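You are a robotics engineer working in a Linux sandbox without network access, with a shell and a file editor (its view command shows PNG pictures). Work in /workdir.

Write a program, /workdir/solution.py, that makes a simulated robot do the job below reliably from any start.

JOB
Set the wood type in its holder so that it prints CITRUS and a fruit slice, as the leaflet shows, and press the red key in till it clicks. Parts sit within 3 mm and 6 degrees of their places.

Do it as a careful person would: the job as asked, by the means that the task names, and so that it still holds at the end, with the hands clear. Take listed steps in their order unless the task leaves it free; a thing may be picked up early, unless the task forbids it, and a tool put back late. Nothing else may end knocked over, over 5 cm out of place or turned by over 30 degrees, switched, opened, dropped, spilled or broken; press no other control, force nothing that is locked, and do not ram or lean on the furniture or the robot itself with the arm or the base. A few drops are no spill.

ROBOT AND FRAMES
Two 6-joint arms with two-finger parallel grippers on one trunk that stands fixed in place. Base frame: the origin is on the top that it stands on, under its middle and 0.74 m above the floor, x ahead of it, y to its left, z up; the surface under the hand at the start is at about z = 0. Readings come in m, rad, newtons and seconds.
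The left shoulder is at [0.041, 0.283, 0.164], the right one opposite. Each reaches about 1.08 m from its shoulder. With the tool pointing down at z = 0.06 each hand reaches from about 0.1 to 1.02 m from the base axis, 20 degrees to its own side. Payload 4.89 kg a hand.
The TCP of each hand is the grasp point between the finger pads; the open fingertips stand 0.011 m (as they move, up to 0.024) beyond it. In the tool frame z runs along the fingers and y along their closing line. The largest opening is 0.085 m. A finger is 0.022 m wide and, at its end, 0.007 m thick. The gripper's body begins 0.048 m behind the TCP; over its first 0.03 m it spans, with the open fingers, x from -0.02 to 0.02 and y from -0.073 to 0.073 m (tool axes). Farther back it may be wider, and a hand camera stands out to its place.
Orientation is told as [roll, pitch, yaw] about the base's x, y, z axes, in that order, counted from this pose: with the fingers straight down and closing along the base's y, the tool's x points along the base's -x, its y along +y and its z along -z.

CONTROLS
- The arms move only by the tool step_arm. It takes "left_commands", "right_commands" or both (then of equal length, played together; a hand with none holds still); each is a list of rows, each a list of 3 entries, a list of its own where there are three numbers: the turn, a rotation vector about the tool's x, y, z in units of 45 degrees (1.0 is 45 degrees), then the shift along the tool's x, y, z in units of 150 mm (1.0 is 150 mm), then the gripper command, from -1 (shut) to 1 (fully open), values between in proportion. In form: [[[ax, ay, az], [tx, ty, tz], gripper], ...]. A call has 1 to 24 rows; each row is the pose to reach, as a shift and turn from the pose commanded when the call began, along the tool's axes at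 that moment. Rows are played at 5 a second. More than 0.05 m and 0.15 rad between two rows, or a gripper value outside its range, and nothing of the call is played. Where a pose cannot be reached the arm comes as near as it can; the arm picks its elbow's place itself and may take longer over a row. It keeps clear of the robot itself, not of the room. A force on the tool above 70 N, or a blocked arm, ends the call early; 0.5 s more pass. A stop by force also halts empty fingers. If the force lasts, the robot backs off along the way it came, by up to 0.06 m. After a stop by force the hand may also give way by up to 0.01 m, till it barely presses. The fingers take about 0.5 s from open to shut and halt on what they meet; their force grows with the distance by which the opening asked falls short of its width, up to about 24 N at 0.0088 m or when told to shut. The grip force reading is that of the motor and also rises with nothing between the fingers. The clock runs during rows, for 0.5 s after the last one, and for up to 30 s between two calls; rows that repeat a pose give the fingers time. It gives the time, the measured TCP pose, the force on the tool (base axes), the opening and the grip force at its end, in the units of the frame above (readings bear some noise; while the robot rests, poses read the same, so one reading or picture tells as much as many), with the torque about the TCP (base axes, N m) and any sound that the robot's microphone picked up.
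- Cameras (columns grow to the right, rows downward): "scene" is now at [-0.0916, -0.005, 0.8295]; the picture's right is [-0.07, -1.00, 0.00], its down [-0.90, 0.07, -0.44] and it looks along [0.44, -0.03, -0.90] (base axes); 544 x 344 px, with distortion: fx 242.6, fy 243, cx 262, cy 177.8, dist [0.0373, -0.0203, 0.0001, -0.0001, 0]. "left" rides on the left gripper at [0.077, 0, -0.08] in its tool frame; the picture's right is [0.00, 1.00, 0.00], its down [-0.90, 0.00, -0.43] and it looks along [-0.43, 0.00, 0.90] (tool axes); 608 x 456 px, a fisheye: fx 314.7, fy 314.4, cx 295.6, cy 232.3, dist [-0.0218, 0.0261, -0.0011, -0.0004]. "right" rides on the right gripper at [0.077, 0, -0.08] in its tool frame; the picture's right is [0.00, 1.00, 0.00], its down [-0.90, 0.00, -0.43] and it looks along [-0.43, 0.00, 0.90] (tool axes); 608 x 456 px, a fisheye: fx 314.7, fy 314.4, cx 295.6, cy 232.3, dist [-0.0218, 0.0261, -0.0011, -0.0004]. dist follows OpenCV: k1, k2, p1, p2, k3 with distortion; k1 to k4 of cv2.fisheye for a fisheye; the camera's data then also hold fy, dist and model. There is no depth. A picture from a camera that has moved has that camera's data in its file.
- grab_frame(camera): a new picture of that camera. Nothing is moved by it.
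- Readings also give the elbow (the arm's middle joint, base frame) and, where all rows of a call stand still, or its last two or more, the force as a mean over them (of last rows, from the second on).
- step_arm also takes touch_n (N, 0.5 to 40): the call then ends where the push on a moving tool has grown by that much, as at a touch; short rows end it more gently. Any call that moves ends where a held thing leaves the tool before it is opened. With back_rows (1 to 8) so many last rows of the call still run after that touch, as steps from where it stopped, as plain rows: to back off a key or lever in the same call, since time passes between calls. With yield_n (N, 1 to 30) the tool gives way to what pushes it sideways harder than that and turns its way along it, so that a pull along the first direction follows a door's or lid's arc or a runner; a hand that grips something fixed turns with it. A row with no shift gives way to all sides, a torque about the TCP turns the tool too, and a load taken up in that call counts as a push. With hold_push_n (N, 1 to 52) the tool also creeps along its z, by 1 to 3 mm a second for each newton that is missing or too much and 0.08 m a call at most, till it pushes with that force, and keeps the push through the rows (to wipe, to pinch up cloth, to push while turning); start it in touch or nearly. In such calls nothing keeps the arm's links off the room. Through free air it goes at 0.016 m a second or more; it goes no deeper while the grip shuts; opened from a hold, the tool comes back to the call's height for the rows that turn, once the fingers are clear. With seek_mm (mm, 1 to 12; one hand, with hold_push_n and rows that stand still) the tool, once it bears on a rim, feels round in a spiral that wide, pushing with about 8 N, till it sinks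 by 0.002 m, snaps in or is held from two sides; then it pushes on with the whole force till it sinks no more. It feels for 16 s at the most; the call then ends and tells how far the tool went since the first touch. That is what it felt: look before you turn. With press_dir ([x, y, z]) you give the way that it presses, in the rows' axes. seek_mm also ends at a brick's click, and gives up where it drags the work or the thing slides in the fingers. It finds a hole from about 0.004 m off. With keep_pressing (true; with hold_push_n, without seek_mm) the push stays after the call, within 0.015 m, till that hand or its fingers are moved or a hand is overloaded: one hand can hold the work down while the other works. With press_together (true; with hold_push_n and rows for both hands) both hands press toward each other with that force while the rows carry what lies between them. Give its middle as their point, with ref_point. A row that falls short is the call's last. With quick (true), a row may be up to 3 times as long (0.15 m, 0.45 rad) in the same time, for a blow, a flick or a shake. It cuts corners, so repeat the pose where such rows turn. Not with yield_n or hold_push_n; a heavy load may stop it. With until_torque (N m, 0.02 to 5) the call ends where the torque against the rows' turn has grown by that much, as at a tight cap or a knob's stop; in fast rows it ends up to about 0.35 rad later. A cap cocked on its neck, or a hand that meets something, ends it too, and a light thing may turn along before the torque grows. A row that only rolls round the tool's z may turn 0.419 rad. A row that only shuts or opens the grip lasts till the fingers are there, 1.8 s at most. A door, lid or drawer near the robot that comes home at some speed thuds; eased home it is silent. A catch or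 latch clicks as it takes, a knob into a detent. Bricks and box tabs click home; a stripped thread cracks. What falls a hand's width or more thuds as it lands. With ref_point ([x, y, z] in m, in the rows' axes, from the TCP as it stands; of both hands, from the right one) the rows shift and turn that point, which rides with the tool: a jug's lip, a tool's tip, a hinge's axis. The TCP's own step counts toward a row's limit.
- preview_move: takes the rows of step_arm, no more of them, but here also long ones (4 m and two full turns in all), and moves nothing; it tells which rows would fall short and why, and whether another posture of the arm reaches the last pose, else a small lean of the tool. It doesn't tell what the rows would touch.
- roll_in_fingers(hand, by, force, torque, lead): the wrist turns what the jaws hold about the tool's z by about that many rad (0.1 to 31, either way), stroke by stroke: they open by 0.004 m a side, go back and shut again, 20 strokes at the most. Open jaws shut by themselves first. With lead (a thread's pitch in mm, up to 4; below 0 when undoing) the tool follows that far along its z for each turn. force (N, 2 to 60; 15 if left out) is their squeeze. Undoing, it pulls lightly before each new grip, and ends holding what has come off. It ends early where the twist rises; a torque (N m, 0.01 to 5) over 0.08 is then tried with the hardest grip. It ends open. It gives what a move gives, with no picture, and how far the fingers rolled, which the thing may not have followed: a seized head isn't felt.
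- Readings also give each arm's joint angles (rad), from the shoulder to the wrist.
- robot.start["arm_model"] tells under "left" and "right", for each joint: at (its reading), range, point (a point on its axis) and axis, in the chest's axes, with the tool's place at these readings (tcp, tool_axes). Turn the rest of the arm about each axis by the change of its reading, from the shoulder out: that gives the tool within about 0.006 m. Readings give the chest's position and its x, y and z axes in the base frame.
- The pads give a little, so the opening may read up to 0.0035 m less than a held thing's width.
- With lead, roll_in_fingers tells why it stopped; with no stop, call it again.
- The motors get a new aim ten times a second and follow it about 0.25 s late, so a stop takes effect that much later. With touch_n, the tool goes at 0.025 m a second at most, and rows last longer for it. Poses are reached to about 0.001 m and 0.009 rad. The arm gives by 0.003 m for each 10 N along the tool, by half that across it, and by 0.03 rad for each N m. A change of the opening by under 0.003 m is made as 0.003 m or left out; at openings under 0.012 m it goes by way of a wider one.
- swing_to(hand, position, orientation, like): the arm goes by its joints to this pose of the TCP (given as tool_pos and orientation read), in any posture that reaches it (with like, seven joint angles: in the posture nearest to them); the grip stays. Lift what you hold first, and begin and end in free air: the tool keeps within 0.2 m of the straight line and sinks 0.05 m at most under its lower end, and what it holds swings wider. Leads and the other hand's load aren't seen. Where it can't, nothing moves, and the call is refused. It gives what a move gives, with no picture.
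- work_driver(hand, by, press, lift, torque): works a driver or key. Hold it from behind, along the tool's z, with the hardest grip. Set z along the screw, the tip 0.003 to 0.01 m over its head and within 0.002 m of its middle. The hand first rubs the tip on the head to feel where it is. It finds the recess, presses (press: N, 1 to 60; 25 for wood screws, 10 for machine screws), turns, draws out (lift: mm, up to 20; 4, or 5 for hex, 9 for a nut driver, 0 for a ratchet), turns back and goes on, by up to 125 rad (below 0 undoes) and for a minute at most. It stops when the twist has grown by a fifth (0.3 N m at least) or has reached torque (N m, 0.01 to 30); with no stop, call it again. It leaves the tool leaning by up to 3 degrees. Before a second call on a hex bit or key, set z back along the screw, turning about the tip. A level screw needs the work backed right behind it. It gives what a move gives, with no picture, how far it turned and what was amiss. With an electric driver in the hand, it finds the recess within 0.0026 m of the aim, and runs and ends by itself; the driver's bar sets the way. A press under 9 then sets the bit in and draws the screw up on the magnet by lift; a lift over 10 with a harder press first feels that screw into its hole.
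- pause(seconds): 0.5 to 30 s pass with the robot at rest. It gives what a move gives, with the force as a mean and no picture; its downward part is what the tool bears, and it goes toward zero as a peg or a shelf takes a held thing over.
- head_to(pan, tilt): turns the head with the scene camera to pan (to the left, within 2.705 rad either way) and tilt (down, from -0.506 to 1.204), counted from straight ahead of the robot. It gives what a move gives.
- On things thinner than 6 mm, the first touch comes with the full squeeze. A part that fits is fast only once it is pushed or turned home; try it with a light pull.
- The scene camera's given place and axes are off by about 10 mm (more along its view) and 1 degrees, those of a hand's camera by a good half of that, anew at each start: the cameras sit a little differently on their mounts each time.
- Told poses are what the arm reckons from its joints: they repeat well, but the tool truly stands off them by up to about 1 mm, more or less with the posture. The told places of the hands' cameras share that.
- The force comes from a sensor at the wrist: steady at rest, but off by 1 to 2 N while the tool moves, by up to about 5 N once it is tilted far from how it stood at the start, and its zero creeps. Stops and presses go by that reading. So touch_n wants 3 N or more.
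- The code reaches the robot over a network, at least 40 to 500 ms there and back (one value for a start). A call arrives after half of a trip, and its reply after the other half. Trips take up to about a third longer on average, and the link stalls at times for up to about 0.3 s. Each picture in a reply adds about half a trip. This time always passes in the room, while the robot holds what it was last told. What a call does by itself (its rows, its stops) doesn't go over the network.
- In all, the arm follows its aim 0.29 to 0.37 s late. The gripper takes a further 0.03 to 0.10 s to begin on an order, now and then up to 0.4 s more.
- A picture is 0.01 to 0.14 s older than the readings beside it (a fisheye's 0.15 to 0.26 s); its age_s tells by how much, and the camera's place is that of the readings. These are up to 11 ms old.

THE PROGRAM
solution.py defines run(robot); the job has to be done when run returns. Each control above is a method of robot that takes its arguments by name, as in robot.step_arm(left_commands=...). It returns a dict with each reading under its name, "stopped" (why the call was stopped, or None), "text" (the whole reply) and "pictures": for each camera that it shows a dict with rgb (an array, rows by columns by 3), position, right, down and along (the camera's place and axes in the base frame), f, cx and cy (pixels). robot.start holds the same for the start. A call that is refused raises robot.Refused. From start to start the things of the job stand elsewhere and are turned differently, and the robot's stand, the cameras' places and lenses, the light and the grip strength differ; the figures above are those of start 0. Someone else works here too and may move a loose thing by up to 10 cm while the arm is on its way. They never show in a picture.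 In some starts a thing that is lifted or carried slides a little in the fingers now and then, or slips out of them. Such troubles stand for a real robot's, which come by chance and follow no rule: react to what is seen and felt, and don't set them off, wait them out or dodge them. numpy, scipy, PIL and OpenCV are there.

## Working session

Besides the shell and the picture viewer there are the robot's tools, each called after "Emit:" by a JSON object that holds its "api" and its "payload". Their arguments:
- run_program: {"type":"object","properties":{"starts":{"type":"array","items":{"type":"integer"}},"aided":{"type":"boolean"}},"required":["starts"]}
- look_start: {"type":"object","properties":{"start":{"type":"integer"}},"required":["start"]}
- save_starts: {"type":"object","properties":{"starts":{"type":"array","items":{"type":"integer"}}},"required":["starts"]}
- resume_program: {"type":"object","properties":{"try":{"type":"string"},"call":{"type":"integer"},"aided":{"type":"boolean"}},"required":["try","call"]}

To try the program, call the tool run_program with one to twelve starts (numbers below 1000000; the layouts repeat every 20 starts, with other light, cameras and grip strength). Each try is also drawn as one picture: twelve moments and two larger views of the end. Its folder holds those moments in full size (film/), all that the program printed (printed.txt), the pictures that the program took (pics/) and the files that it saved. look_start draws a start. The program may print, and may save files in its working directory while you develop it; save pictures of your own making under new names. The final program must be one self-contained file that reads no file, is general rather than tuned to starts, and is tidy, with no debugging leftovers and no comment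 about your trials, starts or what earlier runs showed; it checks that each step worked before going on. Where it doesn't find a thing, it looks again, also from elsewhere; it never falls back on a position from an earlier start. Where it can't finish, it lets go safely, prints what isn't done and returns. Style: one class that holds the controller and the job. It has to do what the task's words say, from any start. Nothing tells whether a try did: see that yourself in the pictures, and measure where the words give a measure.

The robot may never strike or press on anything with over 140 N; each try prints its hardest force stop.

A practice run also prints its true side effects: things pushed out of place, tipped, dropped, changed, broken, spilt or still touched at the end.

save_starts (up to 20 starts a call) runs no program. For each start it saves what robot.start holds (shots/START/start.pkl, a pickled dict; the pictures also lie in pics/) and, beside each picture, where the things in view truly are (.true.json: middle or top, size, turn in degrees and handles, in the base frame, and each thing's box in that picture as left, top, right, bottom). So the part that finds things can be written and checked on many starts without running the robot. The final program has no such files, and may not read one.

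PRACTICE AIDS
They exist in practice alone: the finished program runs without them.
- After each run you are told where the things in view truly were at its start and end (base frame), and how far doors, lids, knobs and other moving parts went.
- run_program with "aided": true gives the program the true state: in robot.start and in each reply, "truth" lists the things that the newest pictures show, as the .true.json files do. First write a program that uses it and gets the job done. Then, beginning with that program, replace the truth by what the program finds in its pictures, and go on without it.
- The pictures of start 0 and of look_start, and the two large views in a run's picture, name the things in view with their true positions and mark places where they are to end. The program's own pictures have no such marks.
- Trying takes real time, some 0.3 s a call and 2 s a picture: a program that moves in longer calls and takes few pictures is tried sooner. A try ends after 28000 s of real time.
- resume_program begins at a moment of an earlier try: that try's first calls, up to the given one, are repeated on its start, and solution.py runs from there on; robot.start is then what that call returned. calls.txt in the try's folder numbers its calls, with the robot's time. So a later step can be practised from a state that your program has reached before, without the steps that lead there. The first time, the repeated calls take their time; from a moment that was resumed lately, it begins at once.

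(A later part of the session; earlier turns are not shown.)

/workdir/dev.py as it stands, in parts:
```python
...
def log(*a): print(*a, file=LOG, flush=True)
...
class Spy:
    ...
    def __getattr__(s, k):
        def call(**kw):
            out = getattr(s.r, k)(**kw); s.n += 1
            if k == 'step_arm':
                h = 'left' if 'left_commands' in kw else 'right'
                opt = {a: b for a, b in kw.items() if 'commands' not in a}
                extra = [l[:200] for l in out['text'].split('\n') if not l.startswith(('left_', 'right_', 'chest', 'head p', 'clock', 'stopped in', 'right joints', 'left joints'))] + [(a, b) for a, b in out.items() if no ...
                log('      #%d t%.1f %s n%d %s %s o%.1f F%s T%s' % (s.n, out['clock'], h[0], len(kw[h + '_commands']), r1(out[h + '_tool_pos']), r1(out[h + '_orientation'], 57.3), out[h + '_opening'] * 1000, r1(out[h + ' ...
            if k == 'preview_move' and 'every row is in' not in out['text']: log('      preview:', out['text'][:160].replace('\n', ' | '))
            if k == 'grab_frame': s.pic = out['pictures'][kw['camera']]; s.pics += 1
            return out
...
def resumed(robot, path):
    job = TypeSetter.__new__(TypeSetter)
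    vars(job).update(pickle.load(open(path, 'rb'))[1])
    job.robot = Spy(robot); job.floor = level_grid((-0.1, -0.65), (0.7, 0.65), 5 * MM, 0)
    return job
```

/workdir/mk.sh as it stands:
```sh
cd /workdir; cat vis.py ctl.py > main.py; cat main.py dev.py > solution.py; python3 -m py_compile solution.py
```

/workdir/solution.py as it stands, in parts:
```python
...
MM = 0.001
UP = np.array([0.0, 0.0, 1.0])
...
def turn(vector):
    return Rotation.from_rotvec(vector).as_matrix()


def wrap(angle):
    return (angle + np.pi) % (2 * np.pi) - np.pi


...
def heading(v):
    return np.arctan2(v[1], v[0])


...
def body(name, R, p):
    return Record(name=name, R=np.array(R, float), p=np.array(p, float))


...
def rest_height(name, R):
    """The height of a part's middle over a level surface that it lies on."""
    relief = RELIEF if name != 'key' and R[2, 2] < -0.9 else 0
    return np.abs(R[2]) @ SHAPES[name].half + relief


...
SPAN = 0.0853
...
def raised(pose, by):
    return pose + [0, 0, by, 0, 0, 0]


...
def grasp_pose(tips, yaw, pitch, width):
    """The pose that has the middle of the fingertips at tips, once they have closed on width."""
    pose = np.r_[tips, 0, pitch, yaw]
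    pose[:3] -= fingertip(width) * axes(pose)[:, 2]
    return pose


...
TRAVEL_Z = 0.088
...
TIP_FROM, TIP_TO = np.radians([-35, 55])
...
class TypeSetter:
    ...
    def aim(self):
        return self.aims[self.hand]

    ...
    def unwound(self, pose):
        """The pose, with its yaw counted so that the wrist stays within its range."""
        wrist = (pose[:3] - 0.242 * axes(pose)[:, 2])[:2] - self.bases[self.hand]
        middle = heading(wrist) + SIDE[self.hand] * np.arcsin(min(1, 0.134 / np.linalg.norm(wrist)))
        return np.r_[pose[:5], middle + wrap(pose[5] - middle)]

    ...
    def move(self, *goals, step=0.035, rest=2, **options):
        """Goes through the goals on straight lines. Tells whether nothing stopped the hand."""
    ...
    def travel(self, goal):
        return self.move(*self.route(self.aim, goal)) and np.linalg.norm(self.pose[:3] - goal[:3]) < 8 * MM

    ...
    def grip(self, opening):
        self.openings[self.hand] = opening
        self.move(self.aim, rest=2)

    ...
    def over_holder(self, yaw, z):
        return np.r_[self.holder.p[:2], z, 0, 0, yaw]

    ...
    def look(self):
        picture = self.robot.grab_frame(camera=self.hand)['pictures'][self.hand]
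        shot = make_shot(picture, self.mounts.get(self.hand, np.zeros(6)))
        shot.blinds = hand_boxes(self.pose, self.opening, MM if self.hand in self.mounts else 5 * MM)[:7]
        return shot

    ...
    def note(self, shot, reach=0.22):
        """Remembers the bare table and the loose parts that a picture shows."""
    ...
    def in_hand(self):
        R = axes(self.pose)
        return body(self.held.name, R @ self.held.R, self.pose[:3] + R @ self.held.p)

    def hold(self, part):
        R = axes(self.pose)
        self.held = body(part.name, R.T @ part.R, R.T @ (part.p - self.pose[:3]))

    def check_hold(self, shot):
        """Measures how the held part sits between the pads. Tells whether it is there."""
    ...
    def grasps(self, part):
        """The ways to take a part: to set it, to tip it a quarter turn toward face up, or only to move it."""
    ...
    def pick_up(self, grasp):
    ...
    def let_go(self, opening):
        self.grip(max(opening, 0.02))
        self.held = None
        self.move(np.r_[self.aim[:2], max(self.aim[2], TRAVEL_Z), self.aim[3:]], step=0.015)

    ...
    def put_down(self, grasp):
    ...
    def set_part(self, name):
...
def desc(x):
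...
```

Emit:
{"api": "resume_program", "payload": {"try": "010_start0", "call": 238, "aided": true}}

```text
start 0: the program ran to its end; ended at 464 s after 46 calls; force stops 0; side effects: none; picture: runs/013_start0/film.png
truly, at the start (base frame, m): letter c block middle [0.287, 0.096, 0.012], turned 159.0 degrees; letter i block middle [0.42, -0.209, 0.012], turned 40.0 degrees; letter t block middle [0.231, 0.115, 0.012], turned -38.0 degrees; letter r block middle [0.199, -0.053, 0.012], turned -125.0 degrees; letter u block middle [0.362, -0.194, 0.012], turned -86.0 degrees; letter s block middle [0.386, 0.022, 0.012], turned 147.0 degrees; fruit slice block middle [0.436, -0.045, 0.012], turned 94.0 degrees; locking key middle [0.402, -0.346, 0.008], turned 130.0 degrees; leaflet middle [0.59, -0.075, 0.133], turned -84.0 degrees; letter o block middle [0.313, 0.164, 0.012], turned -91.0 degrees; blue whole pan middle [0.398, -0.516, 0.006], turned -79.0 degrees; yellow whole pan middle [0.326, -0.439, 0.006], turned -94.0 degrees; letter e block middle [0.267, -0.33, 0.012], turned -93.0 degrees
truly, at the end (base frame, m): letter c block middle [0.285, -0.151, 0.033], turned -86.0 degrees; letter i block middle [0.284, -0.134, 0.033], turned 94.0 degrees; letter t block middle [0.283, -0.118, 0.033], turned -86.0 degrees; letter r block middle [0.282, -0.097, 0.033], turned -86.0 degrees; letter u block middle [0.279, -0.074, 0.033], turned -86.0 degrees; letter s block middle [0.278, -0.053, 0.033], turned -86.0 degrees; fruit slice block middle [0.277, -0.029, 0.033], turned 4.0 degrees; locking key middle [0.275, -0.005, 0.031], turned -86.0 degrees; letter o block middle [0.313, 0.164, 0.012], turned -91.0 degrees; letter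 e block middle [0.267, -0.33, 0.012], turned -93.0 degrees; leaflet middle [0.59, -0.075, 0.133], turned -84.0 degrees; yellow whole pan middle [0.326, -0.439, 0.006], turned -94.0 degrees; pink whole pan middle [0.26, -0.444, 0.006], turned -83.0 degrees; orange whole pan middle [0.33, -0.493, 0.006], turned -94.0 degrees; purple whole pan middle [0.264, -0.498, 0.006], turned -91.0 degrees
```

```bash
cd /workdir && cat runs/013_start0/log.txt | cut -c1-420
```

```text
      #1 t385.7 r n17 [274.4, 0.6, 76.3] [0.0, 0.0, 94.2] o43.9 F[0.6, 0.0, 0.5] T[0.02, 0.1, 0.04]   [("right joints allow a turn about the tool's z of", [3.84, -2.094])]
      #2 t387.8 r n6 [273.9, 1.3, 57.6] [0.0, 0.0, 94.2] o43.9 F[0.4, -0.4, 0.4] T[0.07, 0.06, 0.02] {'touch_n': 4}  [("right joints allow a turn about the tool's z of", [3.84, -2.094])]
      #3 t389.5 r n3 [274.2, 1.3, 57.8] [-0.1, 0.0, 94.3] o29.9 F[0.3, -0.3, 0.8] T[0.07, 0.02, 0.03]   [("right joints allow a turn about the tool's z of", [3.84, -2.094])]
      #4 t391.3 r n4 [274.1, 1.1, 59.6] [0.0, 0.0, 94.3] o29.9 F[0.4, -0.3, 0.2] T[0.04, 0.05, 0.02]   [("right joints allow a turn about the tool's z of", [3.84, -2.094])]
      #5 t393.0 r n4 [274.2, 1.6, 59.5] [-0.1, 0.0, 94.3] o29.9 F[0.4, -0.9, 0.3] T[0.03, 0.05, 0.01] {'touch_n': 3} stopped in row 4 (right hand): TOUCH [("right joints allow a turn about the tool's z of", [3.84, -2.094])]
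      #6 t394.6 r n5 [274.4, 1.7, 57.7] [-0.1, 0.0, 94.3] o29.9 F[0.4, -0.3, 0.3] T[0.04, 0.06, 0.03] {'touch_n': 3} stopped in row 4 (right hand): TOUCH [("right joints allow a turn about the tool's z of", [3.84, -2.094])]
{'name': 'locking key', 'centre': [0.275, -0.004, 0.031], 'size': [0.016, 0.03, 0.02], 'yaw': 94.0, 'tilt': 180, 'foot_top_z': [0.021, 0.041]}
      #7 t396.9 r n3 [274.4, 1.7, 57.7] [0.0, 0.0, 94.3] o43.9 F[0.4, 0.0, 0.0] T[-0.01, 0.05, 0.04]   [("right joints allow a turn about the tool's z of", [3.84, -2.094])]
      #8 t398.8 r n5 [274.1, 1.2, 88.2] [-0.1, 0.0, 94.3] o43.9 F[0.4, -0.3, -0.2] T[0.05, 0.07, 0.0]   [("right joints allow a turn about the tool's z of", [3.84, -2.094])]
      #9 t400.8 r n3 [274.1, 1.2, 88.1] [-0.1, 0.0, 94.3] o0.0 F[0.3, -0.5, -0.2] T[0.08, 0.05, 0.0]   [("right joints allow a turn about the tool's z of", [3.84, -2.094])]
      #10 t402.3 r n3 [274.0, 1.7, 71.0] [-0.1, 0.0, 94.3] o0.0 F[0.0, -0.2, 0.6] T[0.04, 0.02, 0.03]   [("right joints allow a turn about the tool's z of", [3.84, -2.094])]
      #11 t404.2 r n7 [274.1, 1.0, 65.2] [-0.1, 0.0, 94.3] o0.0 F[0.3, -0.2, 0.9] T[0.05, 0.03, 0.04] {'touch_n': 4} stopped in row 5 (right hand): TOUCH [("right joints allow a turn about the tool's z of", [3.84, -2.094])]
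      #12 t407.0 r n9 [274.3, 1.3, 65.1] [-0.1, 0.1, 94.3] o0.0 F[-4.7, -5.2, 24.8] T[-0.17, 0.13, 0.01] {'hold_push_n': 25}  [("right joints allow a turn about the tool's z of", [3.84, -2.094])]
      #13 t409.7 r n9 [274.3, 1.4, 65.0] [-0.1, 0.3, 94.3] o0.0 F[-8.9, -10.1, 48.9] T[-0.36, 0.26, 0.0] {'hold_push_n': 50}  [("right joints allow a turn about the tool's z of", [3.84, -2.094])]
clock: 409.7
left_tool_pos: [-0.1962, 0.7788, 0.3999]
left_orientation: [-0.005, 0.002, 2.499]
left_wrist_force: [0.5, -0.5, -0.2]
left_mean force: [0.47, 0.0, -0.07]
left_wrist_torque: [0.07, 0.1, 0.0]
left_opening: 0.0853
left_grasp_force: 0.0
left_joint angles: [-2.503, -0.161, 0.0, 1.581, 1.419, 1.566, -0.002]
left_elbow: [0.1181, 0.3849, 0.5839]
right_tool_pos: [0.2743, 0.0014, 0.065]
right_orientation: [-0.002, 0.006, 1.646]
right_wrist_force: [-8.9, -10.1, 48.9]
right_mean force: [-8.77, -9.73, 47.42]
right_wrist_torque: [-0.36, 0.26, 0.0]
right_opening: 0.0
right_grasp_force: 14.3
right_joint angles: [0.815, 0.178, 0.0, 2.171, 2.347, 1.576, -0.831]
right_elbow: [0.106, -0.3608, 0.582]
right joints allow a turn about the tool's z of: [3.84, -2.094]
chest position: [-0.0001, 0.0, 0.164]
chest axes: [[1.0, 0.0, 0.0004], [0.0, 1.0, 0.0], [-0.0004, 0.0, 1.0]]
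head pan, tilt: [-0.073, 1.117]
      #14 t411.5 r n4 [274.0, 0.9, 76.2] [0.0, 0.0, 94.3] o0.0 F[-0.3, -0.4, -0.2] T[0.07, -0.05, 0.02]   [("right joints allow a turn about the tool's z of", [3.84, -2.094])]
      #15 t413.0 r n3 [274.1, 0.8, 88.1] [-0.1, 0.0, 94.3] o0.0 F[0.2, -0.1, -0.2] T[0.05, 0.01, 0.01]   [("right joints allow a turn about the tool's z of", [3.84, -2.094])]
{'name': 'locking key', 'centre': [0.275, -0.004, 0.031], 'size': [0.016, 0.03, 0.02], 'yaw': 94.0, 'tilt': 180, 'foot_top_z': [0.021, 0.041]}
      #16 t415.2 r n4 [273.8, 0.6, 76.7] [0.0, 0.0, 94.3] o43.9 F[0.3, -0.2, 0.6] T[0.03, 0.04, 0.02]   [("right joints allow a turn about the tool's z of", [3.84, -2.094])]
      #17 t417.4 r n6 [273.9, 0.9, 57.3] [0.0, 0.0, 94.3] o43.9 F[0.3, 0.2, 0.6] T[-0.02, 0.04, 0.03] {'touch_n': 4}  [("right joints allow a turn about the tool's z of", [3.84, -2.094])]
      #18 t419.2 r n3 [274.0, 0.9, 57.5] [-0.1, 0.0, 94.3] o29.9 F[0.3, -0.2, 1.0] T[0.04, 0.02, 0.03]   [("right joints allow a turn about the tool's z of", [3.84, -2.094])]
      #19 t422.2 r n10 [273.8, 0.6, 87.9] [-0.1, 0.0, 94.3] o29.9 F[0.2, -0.4, -0.2] T[0.07, 0.03, 0.03]   [("right joints allow a turn about the tool's z of", [3.84, -2.094])]
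{'name': 'locking key', 'centre': [0.274, -0.005, 0.061], 'size': [0.016, 0.03, 0.02], 'yaw': 94.0, 'tilt': 180, 'foot_top_z': [0.051, 0.071]}
< look shot s020 cpu0.0
< check_hold True key@[4.6, -0.0, 26.9]/[179.8, 2.5, 0.0] cpu0.0
> insert key
      #21 t429.0 r n24 [274.8, -6.4, 87.7] [-0.3, -2.1, -65.4] o29.9 F[0.3, -0.1, 0.0] T[0.04, 0.05, 0.03]   [("right joints allow a turn about the tool's z of", [1.047, -4.887])]
      #22 t430.9 r n5 [274.9, -6.9, 87.7] [-0.4, -2.6, -85.4] o29.9 F[0.0, -0.3, -0.1] T[0.07, 0.01, 0.02]   [("right joints allow a turn about the tool's z of", [0.698, -5.236])]
< look shot s023 cpu0.0
< check_hold True key@[4.9, -0.2, 26.7]/[-179.9, -0.7, 179.9] cpu0.0
< sight_holder True holder@[280.1, -78.8, 0.0]/[0.0, 0.0, -85.7] su1.00 cpu0.0
      #24 t433.2 r n4 [275.3, -8.8, 70.7] [-0.1, -0.6, -85.8] o29.9 F[0.0, -0.3, 0.4] T[0.06, 0.01, 0.02]   [("right joints allow a turn about the tool's z of", [0.698, -5.236])]
< look shot s025 cpu0.0
< check_hold True key@[4.4, -0.1, 26.9]/[-180.0, -0.3, 179.8] cpu0.0
< sight_holder True holder@[280.4, -79.2, 0.0]/[0.0, 0.0, -85.7] su0.98 cpu0.0
< line_up None rel [-1.13, 0.09, 12.91][-0.1, -0.2, 0.1] cpu0.0
      #26 t435.9 r n8 [275.3, -8.8, 62.3] [-0.1, -0.6, -85.8] o29.9 F[0.1, -0.2, 0.5] T[0.07, 0.01, 0.06] {'touch_n': 4} stopped in row 7 (right hand): TOUCH [("right joints allow a turn about the tool's z of", [0.698, -5.236])]
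      #27 t437.3 r n4 [275.3, -8.8, 62.3] [-0.1, -0.6, -85.8] o29.9 F[0.1, -0.2, 0.9] T[0.07, 0.02, 0.04] {'touch_n': 3} stopped in row 3 (right hand): TOUCH [("right joints allow a turn about the tool's z of", [0.698, -5.236])]
      #28 t439.0 r n3 [275.3, -8.8, 62.2] [-0.1, -0.6, -85.8] o40.1 F[0.1, -0.4, 0.8] T[0.07, 0.02, 0.05]   [("right joints allow a turn about the tool's z of", [0.698, -5.236])]
      #29 t440.7 r n4 [275.3, -8.9, 88.3] [-0.1, -0.6, -85.8] o40.1 F[0.2, -0.4, 0.2] T[0.07, 0.05, 0.01]   [("right joints allow a turn about the tool's z of", [0.698, -5.236])]
< insert True  cpu0.2
True
{'name': 'locking key', 'centre': [0.275, -0.004, 0.031], 'size': [0.016, 0.03, 0.02], 'yaw': -87.0, 'tilt': 180, 'foot_top_z': [0.021, 0.041]}
      #30 t442.7 r n3 [275.3, -8.9, 88.1] [-0.1, -0.6, -85.8] o44.5 F[0.2, -0.3, 0.1] T[0.07, 0.05, 0.01]   [("right joints allow a turn about the tool's z of", [0.698, -5.236])]
      #31 t444.3 r n3 [275.3, -8.9, 88.2] [-0.1, -0.6, -85.8] o44.5 F[0.2, -0.4, 0.1] T[0.07, 0.05, 0.01]   [("right joints allow a turn about the tool's z of", [0.698, -5.236])]
      #32 t446.0 r n3 [275.3, -8.9, 88.1] [-0.1, -0.6, -85.8] o0.0 F[0.2, -0.2, 0.1] T[0.03, 0.05, 0.02]   [("right joints allow a turn about the tool's z of", [0.698, -5.236])]
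      #33 t447.6 r n3 [274.1, 0.4, 71.2] [0.0, -0.1, -85.8] o0.0 F[-0.5, -0.7, 0.2] T[0.12, -0.07, 0.03]   [("right joints allow a turn about the tool's z of", [0.698, -5.236])]
      #34 t449.6 r n8 [274.1, 0.3, 65.2] [0.1, -0.1, -85.8] o0.0 F[0.4, 0.0, 0.4] T[-0.01, 0.05, 0.03] {'touch_n': 4} stopped in row 6 (right hand): TOUCH [("right joints allow a turn about the tool's z of", [0.698, -5.236])]
      #35 t452.4 r n9 [274.2, 0.4, 64.9] [0.0, -0.2, -85.8] o0.0 F[-4.7, -4.8, 24.3] T[-0.22, 0.13, 0.02] {'hold_push_n': 25}  [("right joints allow a turn about the tool's z of", [0.698, -5.236])]
      #36 t455.1 r n9 [274.2, 0.4, 64.8] [0.1, -0.2, -85.8] o0.0 F[-9.2, -6.8, 50.6] T[-0.38, 0.25, -0.01] {'hold_push_n': 50}  [("right joints allow a turn about the tool's z of", [0.698, -5.236])]
clock: 455.1
left_tool_pos: [-0.1962, 0.7788, 0.3999]
left_orientation: [-0.005, 0.002, 2.499]
left_wrist_force: [0.2, 0.0, -0.3]
left_mean force: [0.4, 0.03, -0.18]
left_wrist_torque: [-0.01, 0.04, 0.0]
left_opening: 0.0853
left_grasp_force: 0.1
left_joint angles: [-2.503, -0.161, 0.0, 1.581, 1.419, 1.566, -0.002]
left_elbow: [0.1189, 0.3849, 0.5841]
right_tool_pos: [0.2742, 0.0004, 0.0648]
right_orientation: [0.002, -0.004, -1.497]
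right_wrist_force: [-9.2, -6.8, 50.6]
right_mean force: [-8.83, -6.88, 47.52]
right_wrist_torque: [-0.38, 0.25, -0.01]
right_opening: 0.0
right_grasp_force: 14.2
right_joint angles: [0.813, 0.176, 0.0, 2.175, 2.349, 1.576, 2.311]
right_elbow: [0.1058, -0.361, 0.5819]
right joints allow a turn about the tool's z of: [0.698, -5.236]
chest position: [-0.0002, 0.0, 0.164]
chest axes: [[1.0, 0.0, 0.0005], [0.0, 1.0, 0.0], [-0.0005, 0.0, 1.0]]
head pan, tilt: [-0.073, 1.117]
      #37 t456.9 r n4 [274.1, -0.3, 76.6] [0.0, -0.1, -85.8] o0.0 F[0.2, -0.4, -0.5] T[0.09, 0.04, 0.01]   [("right joints allow a turn about the tool's z of", [0.698, -5.236])]
      #38 t458.4 r n3 [273.8, -0.4, 87.2] [0.0, -0.1, -85.8] o0.0 F[0.1, -0.3, -0.5] T[0.06, 0.01, 0.01]   [("right joints allow a turn about the tool's z of", [0.698, -5.236])]
{'name': 'locking key', 'centre': [0.275, -0.005, 0.031], 'size': [0.016, 0.03, 0.02], 'yaw': -86.0, 'tilt': 180, 'foot_top_z': [0.021, 0.041]}
      #39 t463.1 r n16 [280.6, -79.5, 119.6] [0.1, 0.2, -0.1] o85.3 F[-0.2, 0.3, 0.3] T[-0.02, -0.02, 0.02]   [("right joints allow a turn about the tool's z of", [2.269, -3.665])]
{'name': 'locking key', 'centre': [0.275, -0.005, 0.031], 'size': [0.016, 0.03, 0.02], 'yaw': -86.0, 'tilt': 180, 'foot_top_z': [0.021, 0.041]}
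```

```bash
cd /workdir && sed -i "s/'stopped', 'text', 'pictures', 'truth'))/'stopped', 'text', 'pictures', 'truth', 'right joints', 'left joints'))/" dev.py && sh mk.sh && cat >> solution.py <<'E'
def run(robot):
    job=resumed(robot,'/workdir/runs/010_start0/s238.pkl')
    def truth(all=False):
        out=robot.grab_frame(camera='right')
        for t in out.get('truth',[]):
            if 'key' in t['name'] or all: log({k:v for k,v in t.items() if k!='box'})
    key=job.placed.pop('key')
    g=[g for g in job.grasps(key) if g.use=='set' and abs(wrap(g.pose[5]-1.6))<0.3][0]
    g.pose=job.unwound(g.pose); g.pose[4]=0
    job.openings['right']=0.044
    job.travel(raised(g.pose,0.02)); job.move(raised(g.pose,0.001),step=0.005,touch_n=4)
    job.grip(0); job.hold(g.part); job.held.p[1]=0
    job.move(raised(job.aim,0.03),step=0.004)
    job.check_hold(job.look())
    part=job.in_hand()
    g.goal=body('key',turn(np.pi/2*UP),[0.37,-0.05,0.01])
    job.put_down(g)
    truth()
    # two quarter turns about the base's x
    for k in range(2):
        job.travel(np.array([0.37,-0.05,TRAVEL_Z,0,0,np.pi/2]))
        job.loose=[p for p in job.loose if p.name!='key']
        part=[p for p in job.note(job.look(),0.15) if p.name=='key'][0]
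        ax=max(range(3),key=lambda i:abs(part.R[0,i]))
        yaw=heading(part.R[:,ax]*np.sign(part.R[0,ax]))+np.pi/2
        ahead=turn(yaw*UP)[:,0]
        tipped = turn(np.pi / 2 * np.cross(UP, ahead)) @ part.R
        depths = np.array([rest_height('key', R) for R in (part.R, tipped)])
        need = 2.5 * MM + 11 * MM * np.abs(np.sin([TIP_FROM, TIP_TO])) - depths
        tips = part.p + need[0] * UP - need[1] * ahead
        g=Record(use='tip',part=part,width=0.03,opening=0.044,pose=job.unwound(grasp_pose(tips,yaw,TIP_FROM,0.03)),goal=body('key',tipped,[0.37,-0.05,depths[1]]))
        job.openings['right']=0.044
        job.travel(np.r_[g.pose[:2],TRAVEL_Z,g.pose[3:]])
        job.pick_up(g); job.put_down(g)
        truth()
    job.set_part('key')
    truth()
    def press():
        job.grip(0)
        tips = job.holder.p + job.holder.R@[-0.0754-0.004,0,0.041]
        pose = job.unwound(grasp_pose(tips, job.aim[5], 0, 0))
        job.move(raised(pose, 9 * MM), step=0.02)
        job.move(raised(pose, -4 * MM), step=0.002, touch_n=4)
        for force in (25, 50):
            job.move(job.aim, rest=8, hold_push_n=force)
            job.aims[job.hand] = job.pose
        job.move(raised(job.aim,0.03), step=0.015)
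        job.move(np.r_[job.aim[:2], TRAVEL_Z, job.aim[3:]], step=0.015)
        truth()
    press()
    job.openings['right']=SPAN
    job.travel(job.over_holder(0,0.12)); job.look()
E
```

```text
(no output)
```

Emit:
{"api": "resume_program", "payload": {"try": "010_start0", "call": 238, "aided": true}}

```text
start 0: the program crashed; ended at 393 s after 5 calls; force stops 0; side effects: type key is still touched; picture: runs/014_start0/film.png
truly, at the start (base frame, m): letter c block middle [0.287, 0.096, 0.012], turned 159.0 degrees; letter i block middle [0.42, -0.209, 0.012], turned 40.0 degrees; letter t block middle [0.231, 0.115, 0.012], turned -38.0 degrees; letter r block middle [0.199, -0.053, 0.012], turned -125.0 degrees; letter u block middle [0.362, -0.194, 0.012], turned -86.0 degrees; letter s block middle [0.386, 0.022, 0.012], turned 147.0 degrees; fruit slice block middle [0.436, -0.045, 0.012], turned 94.0 degrees; locking key middle [0.402, -0.346, 0.008], turned 130.0 degrees; leaflet middle [0.59, -0.075, 0.133], turned -84.0 degrees; letter o block middle [0.313, 0.164, 0.012], turned -91.0 degrees; blue whole pan middle [0.398, -0.516, 0.006], turned -79.0 degrees; yellow whole pan middle [0.326, -0.439, 0.006], turned -94.0 degrees; letter e block middle [0.267, -0.33, 0.012], turned -93.0 degrees
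truly, at the end (base frame, m): letter c block middle [0.285, -0.151, 0.033], turned -86.0 degrees; letter i block middle [0.284, -0.134, 0.033], turned 94.0 degrees; letter t block middle [0.283, -0.118, 0.033], turned -86.0 degrees; letter r block middle [0.282, -0.097, 0.033], turned -86.0 degrees; letter u block middle [0.279, -0.074, 0.033], turned -86.0 degrees; letter s block middle [0.278, -0.053, 0.033], turned -86.0 degrees; fruit slice block middle [0.276, -0.029, 0.033], turned 4.0 degrees; locking key middle [0.275, -0.005, 0.06], turned 94.0 degrees; letter o block middle [0.313, 0.164, 0.012], turned -91.0 degrees; leaflet middle [0.59, -0.075, 0.133], turned -84.0 degrees; letter e block middle [0.267, -0.33, 0.012], turned -93.0 degrees
Traceback (most recent call last):
  File "solution.py", line 1107, in run
    job.put_down(g)
    ~~~~~~~~~~~~^^^
  File "solution.py", line 1063, in g
    if not after: log('>', name, *map(desc, a))
                  ~~~^^^^^^^^^^^^^^^^^^^^^^^^^^
  File "solution.py", line 1038, in desc
    return '%s %s pose %s %s open %.0f' % (x.use, desc(x.part), r1(x.pose[:3]), r1(x.pose[3:], 57.3, 0), x.opening * 1000)
                                                                                                         ^^^^^^^^^
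AttributeError: 'types.SimpleNamespace' object has no attribute 'opening'
```

```bash
cd /workdir && cat runs/014_start0/log.txt | cut -c1-260
```

```text
      #1 t385.2 r n17 [273.6, 0.5, 76.4] [-0.1, 0.0, 94.3] o43.9 F[0.3, -0.6, 0.7] T[0.09, 0.02, 0.04]   
      #2 t387.3 r n6 [274.4, 0.9, 57.4] [-0.1, 0.0, 94.3] o43.9 F[0.1, -0.3, 0.6] T[0.07, 0.04, 0.04] {'touch_n': 4}  
      #3 t389.1 r n3 [274.4, 1.0, 57.5] [-0.1, 0.0, 94.3] o29.9 F[0.1, -0.3, 0.5] T[0.07, 0.02, 0.03]   
      #4 t392.0 r n10 [274.0, 0.6, 87.3] [-0.1, 0.0, 94.3] o29.9 F[0.2, -0.5, -0.5] T[0.08, 0.03, 0.01]   
< look shot s005 cpu0.0
< check_hold True key@[4.0, -0.1, 27.9]/[179.9, 2.0, -0.1] cpu0.0
```

```bash
cd /workdir && sed -i "s/    g.goal=body('key',turn(np.pi\/2\*UP),\[0.37,-0.05,0.01\])/    g.opening=0.044; g.goal=body('key',turn((np.pi\/2-job.aim[5])*UP)@part.R,[0.37,-0.05,0.01])/" solution.py && grep -n "g.goal=body" solution.py
```

```text
1106:    g.opening=0.044; g.goal=body('key',turn((np.pi/2-job.aim[5])*UP)@part.R,[0.37,-0.05,0.01])
```

Emit:
{"api": "resume_program", "payload": {"try": "010_start0", "call": 238, "aided": true}}

```text
start 0: the program crashed; ended at 523 s after 83 calls; force stops 0; side effects: type key is still touched; picture: runs/015_start0/film.png
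truly, at the start (base frame, m): letter c block middle [0.287, 0.096, 0.012], turned 159.0 degrees; letter i block middle [0.42, -0.209, 0.012], turned 40.0 degrees; letter t block middle [0.231, 0.115, 0.012], turned -38.0 degrees; letter r block middle [0.199, -0.053, 0.012], turned -125.0 degrees; letter u block middle [0.362, -0.194, 0.012], turned -86.0 degrees; letter s block middle [0.386, 0.022, 0.012], turned 147.0 degrees; fruit slice block middle [0.436, -0.045, 0.012], turned 94.0 degrees; locking key middle [0.402, -0.346, 0.008], turned 130.0 degrees; leaflet middle [0.59, -0.075, 0.133], turned -84.0 degrees; letter o block middle [0.313, 0.164, 0.012], turned -91.0 degrees; blue whole pan middle [0.398, -0.516, 0.006], turned -79.0 degrees; yellow whole pan middle [0.326, -0.439, 0.006], turned -94.0 degrees; letter e block middle [0.267, -0.33, 0.012], turned -93.0 degrees
truly, at the end (base frame, m): letter c block middle [0.285, -0.151, 0.033], turned -86.0 degrees; letter i block middle [0.284, -0.134, 0.033], turned 94.0 degrees; letter t block middle [0.283, -0.118, 0.033], turned -86.0 degrees; letter r block middle [0.282, -0.097, 0.033], turned -86.0 degrees; letter u block middle [0.279, -0.074, 0.033], turned -86.0 degrees; letter s block middle [0.278, -0.053, 0.033], turned -86.0 degrees; fruit slice block middle [0.276, -0.029, 0.033], turned 4.0 degrees; locking key middle [0.274, -0.005, 0.044], turned 94.0 degrees; letter o block middle [0.313, 0.164, 0.012], turned -91.0 degrees; leaflet middle [0.59, -0.075, 0.133], turned -84.0 degrees; letter e block middle [0.267, -0.33, 0.012], turned -93.0 degrees; yellow whole pan middle [0.326, -0.439, 0.006], turned -94.0 degrees; pink whole pan middle [0.26, -0.444, 0.006], turned -83.0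 degrees
Traceback (most recent call last):
  File "solution.py", line 1126, in run
    job.set_part('key')
    ~~~~~~~~~~~~^^^^^^^
  File "solution.py", line 1064, in g
    out = f(self, *a, **k)
  File "solution.py", line 992, in set_part
    raise Stuck(f'the {name} does not go in')
<run_path>.Stuck: the key does not go in
```

```bash
cd /workdir && cat runs/015_start0/log.txt | cut -c1-260
```

```text
      #1 t385.2 r n17 [273.6, 0.5, 76.4] [-0.1, 0.0, 94.3] o43.9 F[0.3, -0.6, 0.7] T[0.09, 0.02, 0.04]   
      #2 t387.3 r n6 [274.4, 0.9, 57.4] [-0.1, 0.0, 94.3] o43.9 F[0.1, -0.3, 0.6] T[0.07, 0.04, 0.04] {'touch_n': 4}  
      #3 t389.1 r n3 [274.4, 1.0, 57.5] [-0.1, 0.0, 94.3] o29.9 F[0.1, -0.3, 0.5] T[0.07, 0.02, 0.03]   
      #4 t392.0 r n10 [274.1, 0.6, 87.4] [-0.1, 0.0, 94.3] o29.9 F[0.3, -0.4, -0.4] T[0.07, 0.05, 0.02]   
< look shot s005 cpu0.0
< check_hold True key@[4.0, 0.0, 27.6]/[179.9, 2.0, -0.1] cpu0.0
> put_down set key@[274.3, -4.2, 31.4]/[-0.0, 0.0, -85.6] pose [274.0, 0.8, 56.5] [0.0, 0.0, 94.0] open 44
      #6 t394.7 r n6 [370.3, -45.6, 87.5] [0.0, 0.0, 89.9] o29.9 F[0.0, -0.2, 0.1] T[0.03, 0.0, 0.01]   
< look shot s007 cpu0.0
< check_hold True key@[3.7, 0.3, 28.5]/[179.9, 1.6, -0.2] cpu0.0
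      #8 t397.0 r n4 [370.3, -45.7, 46.0] [0.2, 0.6, 89.9] o29.9 F[0.3, -0.5, 0.5] T[0.09, 0.07, 0.04]   
      #9 t399.4 r n8 [370.1, -45.7, 37.0] [0.2, 0.6, 89.9] o29.9 F[0.3, -0.3, 0.8] T[0.05, 0.04, 0.02] {'touch_n': 3} stopped in row 8 (right hand): TOUCH 
      #10 t401.2 r n3 [370.1, -45.6, 36.9] [0.2, 0.6, 89.9] o43.9 F[0.2, 0.0, 0.4] T[0.01, 0.04, 0.03]   
      #11 t403.3 r n6 [370.1, -45.7, 87.6] [0.2, 0.6, 89.9] o43.9 F[0.3, -0.2, -0.1] T[0.04, 0.04, 0.02]   
< put_down None  cpu0.1
      #12 t405.3 r n3 [370.0, -50.1, 87.6] [0.1, 0.1, 89.9] o43.9 F[0.2, 0.0, 0.3] T[0.0, 0.03, 0.02]   
< look shot s013 cpu0.0
< note [key@[370.2, -50.8, 10.0]/[0.0, 0.0, 90.2] sc0.98 su0.98]  cpu0.2
      #14 t408.6 r n8 [370.8, -67.8, 88.5] [0.0, -35.1, 90.1] o43.9 F[-0.5, -0.3, 2.6] T[-0.21, -0.06, -0.02]   
> pick_up tip key@[370.2, -50.8, 10.0]/[0.0, 0.0, 90.2] sc0.98 su0.98 pose [370.3, -67.9, 28.1] [0.0, -35.0, 90.0] open 44
      #15 t410.2 r n3 [370.0, -67.7, 49.3] [0.0, -35.1, 90.1] o43.9 F[-0.2, -0.3, 3.2] T[-0.27, -0.02, 0.01]   
      #16 t412.3 r n6 [370.7, -67.9, 27.9] [0.0, -35.1, 90.1] o43.9 F[-0.2, -0.3, 3.2] T[-0.28, -0.03, 0.01] {'touch_n': 5}  
      #17 t414.1 r n3 [370.7, -68.0, 28.0] [0.0, -35.1, 90.1] o29.9 F[-0.1, -0.2, 3.7] T[-0.27, -0.04, -0.01]   
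      #18 t416.2 r n6 [370.4, -68.1, 87.9] [0.0, -35.1, 90.1] o29.9 F[-0.2, -0.1, 2.1] T[-0.22, -0.01, 0.01]   
< look shot s019 cpu0.0
< check_hold True key@[-5.4, -0.0, 26.0]/[-180.0, -34.0, 179.8] cpu0.0
< pick_up True  cpu0.1
> put_down tip key@[370.2, -50.8, 10.0]/[0.0, 0.0, 90.2] sc0.98 su0.98 pose [370.3, -67.9, 28.1] [0.0, -35.0, 90.0] open 44
      #20 t420.9 r n16 [369.9, -31.1, 88.3] [-0.6, 55.9, 90.0] o29.9 F[1.3, -0.6, 0.6] T[0.27, 0.12, -0.11]   
< look shot s021 cpu0.0
< check_hold True key@[-5.4, -0.0, 26.0]/[-180.0, -33.5, 179.8] cpu0.0
      #22 t423.2 r n4 [370.1, -30.9, 35.1] [-0.4, 56.5, 89.5] o29.9 F[1.1, -0.4, 0.7] T[0.25, 0.1, -0.06]   
      #23 t425.6 r n8 [369.8, -31.1, 25.0] [-0.4, 56.6, 89.5] o29.9 F[1.5, -0.6, 1.5] T[0.26, 0.12, -0.1] {'touch_n': 3} stopped in row 8 (right hand): TOUCH 
      #24 t427.4 r n3 [369.8, -31.1, 25.0] [-0.4, 56.6, 89.5] o43.9 F[1.3, -0.4, 1.0] T[0.26, 0.1, -0.08]   
      #25 t429.8 r n7 [369.6, -31.3, 88.2] [-0.4, 56.6, 89.5] o43.9 F[1.0, -0.7, -0.2] T[0.12, 0.08, -0.07]   
< put_down None  cpu0.1
{'name': 'locking key', 'centre': [0.37, -0.05, 0.008], 'size': [0.016, 0.03, 0.02], 'yaw': 89.0, 'tilt': 90, 'foot_top_z': [0.0, 0.016]}
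      #26 t433.4 r n11 [370.1, -49.9, 88.2] [0.0, 0.1, 90.0] o43.9 F[0.2, -0.1, 0.1] T[0.04, 0.02, 0.03]   
< look shot s027 cpu0.0
< note [key@[369.4, -48.8, 8.0]/[-90.2, 90.0, 0.0] sc0.97 su1.00]  cpu0.2
      #28 t436.6 r n8 [369.6, -63.4, 88.3] [-0.1, -35.0, 90.4] o43.9 F[-0.5, 0.1, 2.8] T[-0.26, -0.03, 0.0]   
> pick_up tip key@[369.4, -48.8, 8.0]/[-90.2, 90.0, 0.0] sc0.97 su1.00 pose [369.5, -63.8, 28.1] [0.0, -35.0, 90.0] open 44
      #29 t438.3 r n4 [369.7, -63.6, 45.1] [-0.1, -35.0, 90.4] o43.9 F[-0.6, -0.2, 3.2] T[-0.26, -0.06, -0.01]   
      #30 t440.2 r n5 [369.6, -63.7, 28.3] [-0.1, -35.0, 90.4] o43.9 F[-0.7, -0.2, 3.5] T[-0.29, -0.06, -0.03] {'touch_n': 5}  
      #31 t442.0 r n3 [369.6, -63.8, 28.4] [-0.1, -35.0, 90.4] o29.9 F[-0.1, 0.0, 3.3] T[-0.3, -0.02, 0.01]   
      #32 t444.2 r n6 [369.6, -63.8, 87.6] [-0.1, -35.0, 90.4] o29.9 F[-0.4, -0.4, 2.2] T[-0.18, -0.02, -0.01]   
< look shot s033 cpu0.0
< check_hold True key@[-2.0, -0.0, 26.4]/[0.0, -55.4, 0.1] cpu0.0
< pick_up True  cpu0.1
> put_down tip key@[369.4, -48.8, 8.0]/[-90.2, 90.0, 0.0] sc0.97 su1.00 pose [369.5, -63.8, 28.1] [0.0, -35.0, 90.0] open 44
      #34 t448.9 r n16 [370.2, -29.1, 88.1] [0.5, 55.4, 90.6] o29.9 F[1.2, -0.4, 0.5] T[0.21, 0.11, -0.08]   
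< look shot s035 cpu0.0
< check_hold True key@[-2.0, -0.0, 26.5]/[0.1, -56.0, -0.1] cpu0.0
      #36 t451.2 r n4 [370.3, -29.2, 34.4] [0.5, 55.9, 90.7] o29.9 F[1.4, -0.2, 0.4] T[0.2, 0.1, -0.1]   
      #37 t453.6 r n8 [370.2, -28.9, 24.2] [0.5, 55.9, 90.6] o29.9 F[0.8, -0.3, 1.2] T[0.25, 0.06, -0.02] {'touch_n': 3} stopped in row 8 (right hand): TOUCH 
      #38 t455.3 r n3 [370.2, -28.9, 24.1] [0.5, 55.9, 90.6] o43.9 F[1.2, -0.1, 0.5] T[0.2, 0.1, -0.07]   
      #39 t457.6 r n7 [370.0, -29.1, 87.7] [0.5, 55.9, 90.6] o43.9 F[1.2, -0.3, -0.1] T[0.1, 0.1, -0.1]   
< put_down None  cpu0.1
{'name': 'locking key', 'centre': [0.37, -0.049, 0.01], 'size': [0.016, 0.03, 0.02], 'yaw': -90.0, 'tilt': 0, 'foot_top_z': [0.0, 0.02]}
> set_part key
< plan set key@[370.0, -50.0, 10.0]/[-0.0, 0.0, 90.2] pose [370.0, -55.0, 35.1] [0.0, 0.0, 90.0] open 44  cpu0.1
      #42 t462.0 r n11 [370.0, -54.8, 88.8] [-0.1, -0.1, 90.3] o43.9 F[0.2, -0.2, 0.2] T[0.04, 0.03, 0.01]   
< look shot s043 cpu0.0
< note [key@[370.1, -48.9, 10.0]/[0.0, 0.0, 90.4] sc0.98 su0.99]  cpu0.2
> pick_up set key@[370.1, -48.9, 10.0]/[0.0, 0.0, 90.4] pose [370.1, -53.9, 35.1] [0.0, 0.0, 90.0] open 44
      #44 t464.5 r n4 [370.3, -53.8, 47.0] [-0.1, -0.1, 90.3] o43.9 F[0.2, -0.4, 0.7] T[0.08, 0.02, 0.02]   
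      #45 t466.2 r n4 [370.2, -53.9, 35.4] [-0.1, -0.1, 90.3] o43.9 F[0.0, -0.5, 0.5] T[0.09, 0.0, 0.03] {'touch_n': 5}  
      #46 t468.0 r n3 [370.3, -53.8, 35.5] [-0.1, -0.1, 90.3] o29.9 F[-0.5, -0.6, 3.2] T[0.05, 0.0, 0.03]   
      #47 t470.1 r n6 [370.0, -53.9, 88.1] [-0.1, -0.1, 90.3] o29.9 F[0.3, -0.2, -0.6] T[0.04, 0.04, 0.01]   
< look shot s048 cpu0.0
< check_hold True key@[-5.4, 0.3, 25.9]/[-179.9, -0.8, 179.9] cpu0.0
< pick_up True  cpu0.1
> insert key
      #49 t476.4 r n24 [281.0, -3.1, 88.1] [0.0, -0.6, -72.2] o29.9 F[0.2, -0.3, 0.3] T[0.06, 0.06, 0.02]   
      #50 t478.1 r n4 [274.0, 1.3, 87.8] [-0.2, -1.0, -85.4] o29.9 F[0.2, -0.3, 0.0] T[0.06, 0.02, 0.02]   
< look shot s051 cpu0.0
< check_hold True key@[-4.5, 0.4, 25.3]/[-179.9, 0.4, 179.9] cpu0.0
< sight_holder True holder@[280.3, -78.7, 0.0]/[0.0, 0.0, -85.7] su0.99 cpu0.0
      #52 t480.4 r n4 [273.9, -0.8, 68.7] [0.0, 0.3, -85.9] o29.9 F[0.1, -0.3, 0.5] T[0.05, 0.02, 0.02]   
< look shot s053 cpu0.0
< check_hold True key@[-4.7, 0.3, 25.3]/[-179.9, 0.4, 179.9] cpu0.0
< sight_holder True holder@[280.5, -78.7, 0.0]/[0.0, 0.0, -85.6] su0.98 cpu0.0
      #54 t482.3 r n2 [274.2, 0.3, 68.8] [0.0, 0.3, -85.9] o29.9 F[0.2, -0.2, 0.7] T[0.02, 0.03, 0.01]   
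< line_up None rel [-1.11, 0.09, 12.66][0.1, -0.2, -0.1] cpu0.0
      #55 t484.3 r n8 [274.3, 0.4, 62.0] [0.1, 0.4, -85.9] o29.9 F[0.4, 0.4, -1.4] T[0.1, -0.03, 0.01] {'touch_n': 4} stopped in row 6 (right hand): TOUCH 
      #56 t486.1 r n4 [274.4, 0.3, 70.1] [0.1, 0.4, -85.4] o29.9 F[-0.3, -0.1, -0.2] T[0.04, -0.05, 0.01]   
      #57 t487.4 r n2 [273.4, 0.5, 69.9] [0.1, 0.4, -85.9] o29.9 F[0.0, 0.0, 0.0] T[0.0, 0.01, 0.01]   
      #58 t488.7 r n2 [274.6, 0.4, 69.0] [0.1, 0.4, -85.9] o29.9 F[-0.3, -0.2, -0.2] T[0.03, -0.04, 0.01]   
      #59 t490.1 r n2 [274.2, -0.6, 68.7] [0.0, 0.4, -85.5] o29.9 F[0.0, -0.1, 0.0] T[0.03, 0.01, 0.03]   
      #60 t491.4 r n2 [274.4, 0.1, 69.5] [0.0, 0.4, -85.9] o29.9 F[0.1, -0.3, 0.1] T[0.05, 0.01, 0.03]   
< line_up None rel [-0.94, 0.28, 13.35][0.1, -0.0, -0.1] cpu0.0
      #61 t493.4 r n8 [274.6, 0.5, 62.4] [0.1, 0.5, -85.9] o29.9 F[0.2, 0.5, -1.7] T[0.11, -0.03, 0.02] {'touch_n': 4} stopped in row 6 (right hand): TOUCH 
      #62 t495.1 r n4 [273.3, -0.2, 70.6] [0.0, 0.4, -85.9] o29.9 F[0.1, -0.3, 0.2] T[0.07, 0.03, 0.03]   
      #63 t496.4 r n2 [274.5, 0.5, 69.4] [0.0, 0.4, -85.9] o29.9 F[-0.2, -0.2, 0.1] T[0.04, -0.04, 0.03]   
< line_up None rel [-1.33, 0.41, 13.25][0.1, -0.0, -0.1] cpu0.0
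      #64 t498.4 r n8 [274.6, 0.6, 62.6] [0.0, 0.4, -85.9] o29.9 F[0.3, 0.1, -0.9] T[0.05, -0.01, 0.03] {'touch_n': 4} stopped in row 6 (right hand): TOUCH 
      #65 t500.1 r n4 [274.4, -0.4, 69.6] [0.0, 0.4, -85.9] o29.9 F[-0.2, -0.2, -0.3] T[0.03, -0.04, 0.03]   
      #66 t501.4 r n2 [274.4, -0.4, 69.5] [0.0, 0.4, -85.4] o29.9 F[-0.3, -0.4, -0.2] T[0.06, -0.04, 0.02]   
      #67 t502.8 r n2 [273.5, 0.7, 68.6] [0.0, 0.4, -85.4] o29.9 F[-0.4, -0.3, 0.2] T[0.04, -0.06, 0.03]   
< line_up None rel [-1.61, -0.54, 12.45][0.1, -0.0, 0.3] cpu0.0
      #68 t504.6 r n8 [274.3, 0.7, 65.2] [0.1, 0.4, -85.4] o29.9 F[0.5, -0.4, 1.2] T[0.06, -0.06, 0.03] {'touch_n': 4} stopped in row 5 (right hand): TOUCH 
      #69 t506.1 r n3 [273.3, 0.6, 68.0] [-0.4, 0.5, -85.9] o29.9 F[-0.3, -0.1, -0.1] T[0.02, -0.04, 0.01]   
      #70 t507.4 r n2 [274.5, 0.5, 69.0] [-0.4, 0.5, -85.9] o29.9 F[-0.5, -0.2, -0.1] T[0.03, -0.07, 0.0]   
      #71 t508.8 r n2 [275.4, -0.8, 69.1] [-0.4, 0.5, -85.9] o29.9 F[-0.4, 0.1, 0.1] T[-0.01, -0.06, 0.02]   
      #72 t510.1 r n2 [275.6, 0.6, 68.9] [-0.4, 0.5, -85.9] o29.9 F[0.0, 0.0, 0.2] T[0.0, -0.03, 0.02]   
      #73 t511.5 r n2 [274.5, 0.6, 68.8] [-0.4, 0.5, -85.9] o29.9 F[0.0, 0.1, 0.2] T[-0.01, -0.02, 0.02]   
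      #74 t512.8 r n2 [275.3, -0.5, 69.7] [-0.4, 0.5, -85.9] o29.9 F[-0.5, -0.2, -0.1] T[0.02, -0.07, 0.02]   
< line_up None rel [-0.33, 0.95, 13.54][-0.3, 0.1, -0.1] cpu0.0
      #75 t514.8 r n9 [274.8, -0.3, 63.8] [-0.4, 0.5, -85.9] o29.9 F[-0.4, 0.2, 0.1] T[0.07, -0.05, 0.03] {'touch_n': 4} stopped in row 6 (right hand): TOUCH 
      #76 t516.5 r n4 [275.3, 0.3, 69.4] [-0.4, 0.5, -85.4] o29.9 F[-0.3, -0.1, -0.3] T[0.03, -0.03, 0.02]   
      #77 t517.9 r n2 [273.9, 0.3, 69.6] [-0.4, 0.5, -85.4] o29.9 F[-0.5, -0.1, -0.1] T[0.03, -0.07, 0.03]   
      #78 t519.3 r n2 [273.1, 0.5, 68.6] [-0.4, 0.5, -85.9] o29.9 F[-0.3, -0.2, 0.0] T[0.05, -0.05, 0.03]   
< line_up None rel [-1.49, -1.17, 12.44][-0.3, 0.1, -0.1] cpu0.0
      #79 t520.9 r n8 [273.4, -0.2, 66.2] [-0.4, 0.5, -85.9] o29.9 F[0.8, -0.1, 0.4] T[0.03, -0.03, 0.04] {'touch_n': 4} stopped in row 4 (right hand): TOUCH 
      #80 t522.5 r n3 [273.4, -0.2, 69.1] [-0.4, 0.5, -85.9] o29.9 F[-0.4, -0.1, 0.3] T[0.02, -0.08, 0.03]   
< insert False  cpu0.3
```

```bash
cd /workdir && sed -n 54,58p runs/015_start0/calls.txt | cut -c1-200; sh mk.sh && cat >> solution.py <<'E'
def run(robot):
    job=resumed(robot,'/workdir/runs/015_start0/s053.pkl')
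    job.reply=robot.start; job.aims['right']=job.pose
    def truth(all=False):
        out=robot.grab_frame(camera='right')
        for t in out.get('truth',[]):
            if 'key' in t['name'] or all: log({k:v for k,v in t.items() if k!='box'})
    log(desc(job.pose))
    truth()
    job.let_go(0.044)
    truth()
    job.look()
    def press():
        job.grip(0)
        tips = job.holder.p + job.holder.R@[-0.0754-0.004,0,0.041]
        pose = job.unwound(grasp_pose(tips, job.aim[5], 0, 0))
        job.move(raised(pose, 12 * MM), step=0.02)
        job.move(raised(pose, -4 * MM), step=0.002, touch_n=4)
        for force in (5,10,15,20,25,30,40,50):
            job.move(job.aim, rest=8, hold_push_n=force)
            job.aims[job.hand] = job.pose
            if 'click' in job.reply['text']: log(job.reply['text']); break
        job.move(raised(job.aim,0.03), step=0.015)
        job.move(np.r_[job.aim[:2], TRAVEL_Z, job.aim[3:]], step=0.015)
        truth()
    press()
    job.openings['right']=SPAN
    job.travel(job.over_holder(0,0.12)); job.look()
E
```

```text
54 96.1 s step_arm
55 96.4 s grab_frame
56 97.0 s preview_move
57 97.3 s preview_move
58 97.7 s preview_move
```

Emit:
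{"api": "resume_program", "payload": {"try": "015_start0", "call": 55, "aided": true}}

```text
start 0: the program ran to its end; ended at 154 s after 25 calls; force stops 0; side effects: none; picture: runs/016_start0/film.png
truly, at the start (base frame, m): letter c block middle [0.287, 0.096, 0.012], turned 159.0 degrees; letter i block middle [0.42, -0.209, 0.012], turned 40.0 degrees; letter t block middle [0.231, 0.115, 0.012], turned -38.0 degrees; letter r block middle [0.199, -0.053, 0.012], turned -125.0 degrees; letter u block middle [0.362, -0.194, 0.012], turned -86.0 degrees; letter s block middle [0.386, 0.022, 0.012], turned 147.0 degrees; fruit slice block middle [0.436, -0.045, 0.012], turned 94.0 degrees; locking key middle [0.402, -0.346, 0.008], turned 130.0 degrees; leaflet middle [0.59, -0.075, 0.133], turned -84.0 degrees; letter o block middle [0.313, 0.164, 0.012], turned -91.0 degrees; blue whole pan middle [0.398, -0.516, 0.006], turned -79.0 degrees; yellow whole pan middle [0.326, -0.439, 0.006], turned -94.0 degrees; letter e block middle [0.267, -0.33, 0.012], turned -93.0 degrees
truly, at the end (base frame, m): letter c block middle [0.285, -0.151, 0.033], turned -86.0 degrees; letter i block middle [0.42, -0.209, 0.012], turned 40.0 degrees; letter t block middle [0.231, 0.115, 0.012], turned -38.0 degrees; letter r block middle [0.199, -0.053, 0.012], turned -125.0 degrees; letter u block middle [0.362, -0.194, 0.012], turned -86.0 degrees; letter s block middle [0.386, 0.022, 0.012], turned 147.0 degrees; fruit slice block middle [0.436, -0.045, 0.012], turned 94.0 degrees; locking key middle [0.402, -0.346, 0.008], turned 130.0 degrees; letter o block middle [0.313, 0.164, 0.012], turned -91.0 degrees; letter e block middle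 [0.267, -0.33, 0.012], turned -93.0 degrees; leaflet middle [0.59, -0.075, 0.133], turned -84.0 degrees; yellow whole pan middle [0.326, -0.439, 0.006], turned -94.0 degrees; pink whole pan middle [0.26, -0.444, 0.006], turned -83.0 degrees; orange whole pan middle [0.33, -0.493, 0.006], turned -94.0 degrees; purple whole pan middle [0.264, -0.498, 0.006], turned -91.0 degrees
truly, parts that move: white card box left front ear turns from 90 (shut) to 0 (open) degrees: -0 at the start, -0 to -0 on the way, -0 at the end; white card box front wall turns from 90 (shut) to 0 (open) degrees: -0 at the start, -0 to -0 on the way, -0 at the end; white card box left side turns from 90 (shut) to 0 (open) degrees: 0 at the start, 0 to 0 on the way, 0 at the end; white card box wall top turns from 90 (shut) to 0 (open) degrees: -0 at the start, -0 to -0 on the way, -0 at the end; white card box inner wall turns from 90 (shut) to 0 (open) degrees: -0 at the start, -0 to -0 on the way, -0 at the end; white card box right front ear turns from 90 (shut) to 0 (open) degrees: -0 at the start, -0 to -0 on the way, -0 at the end
```

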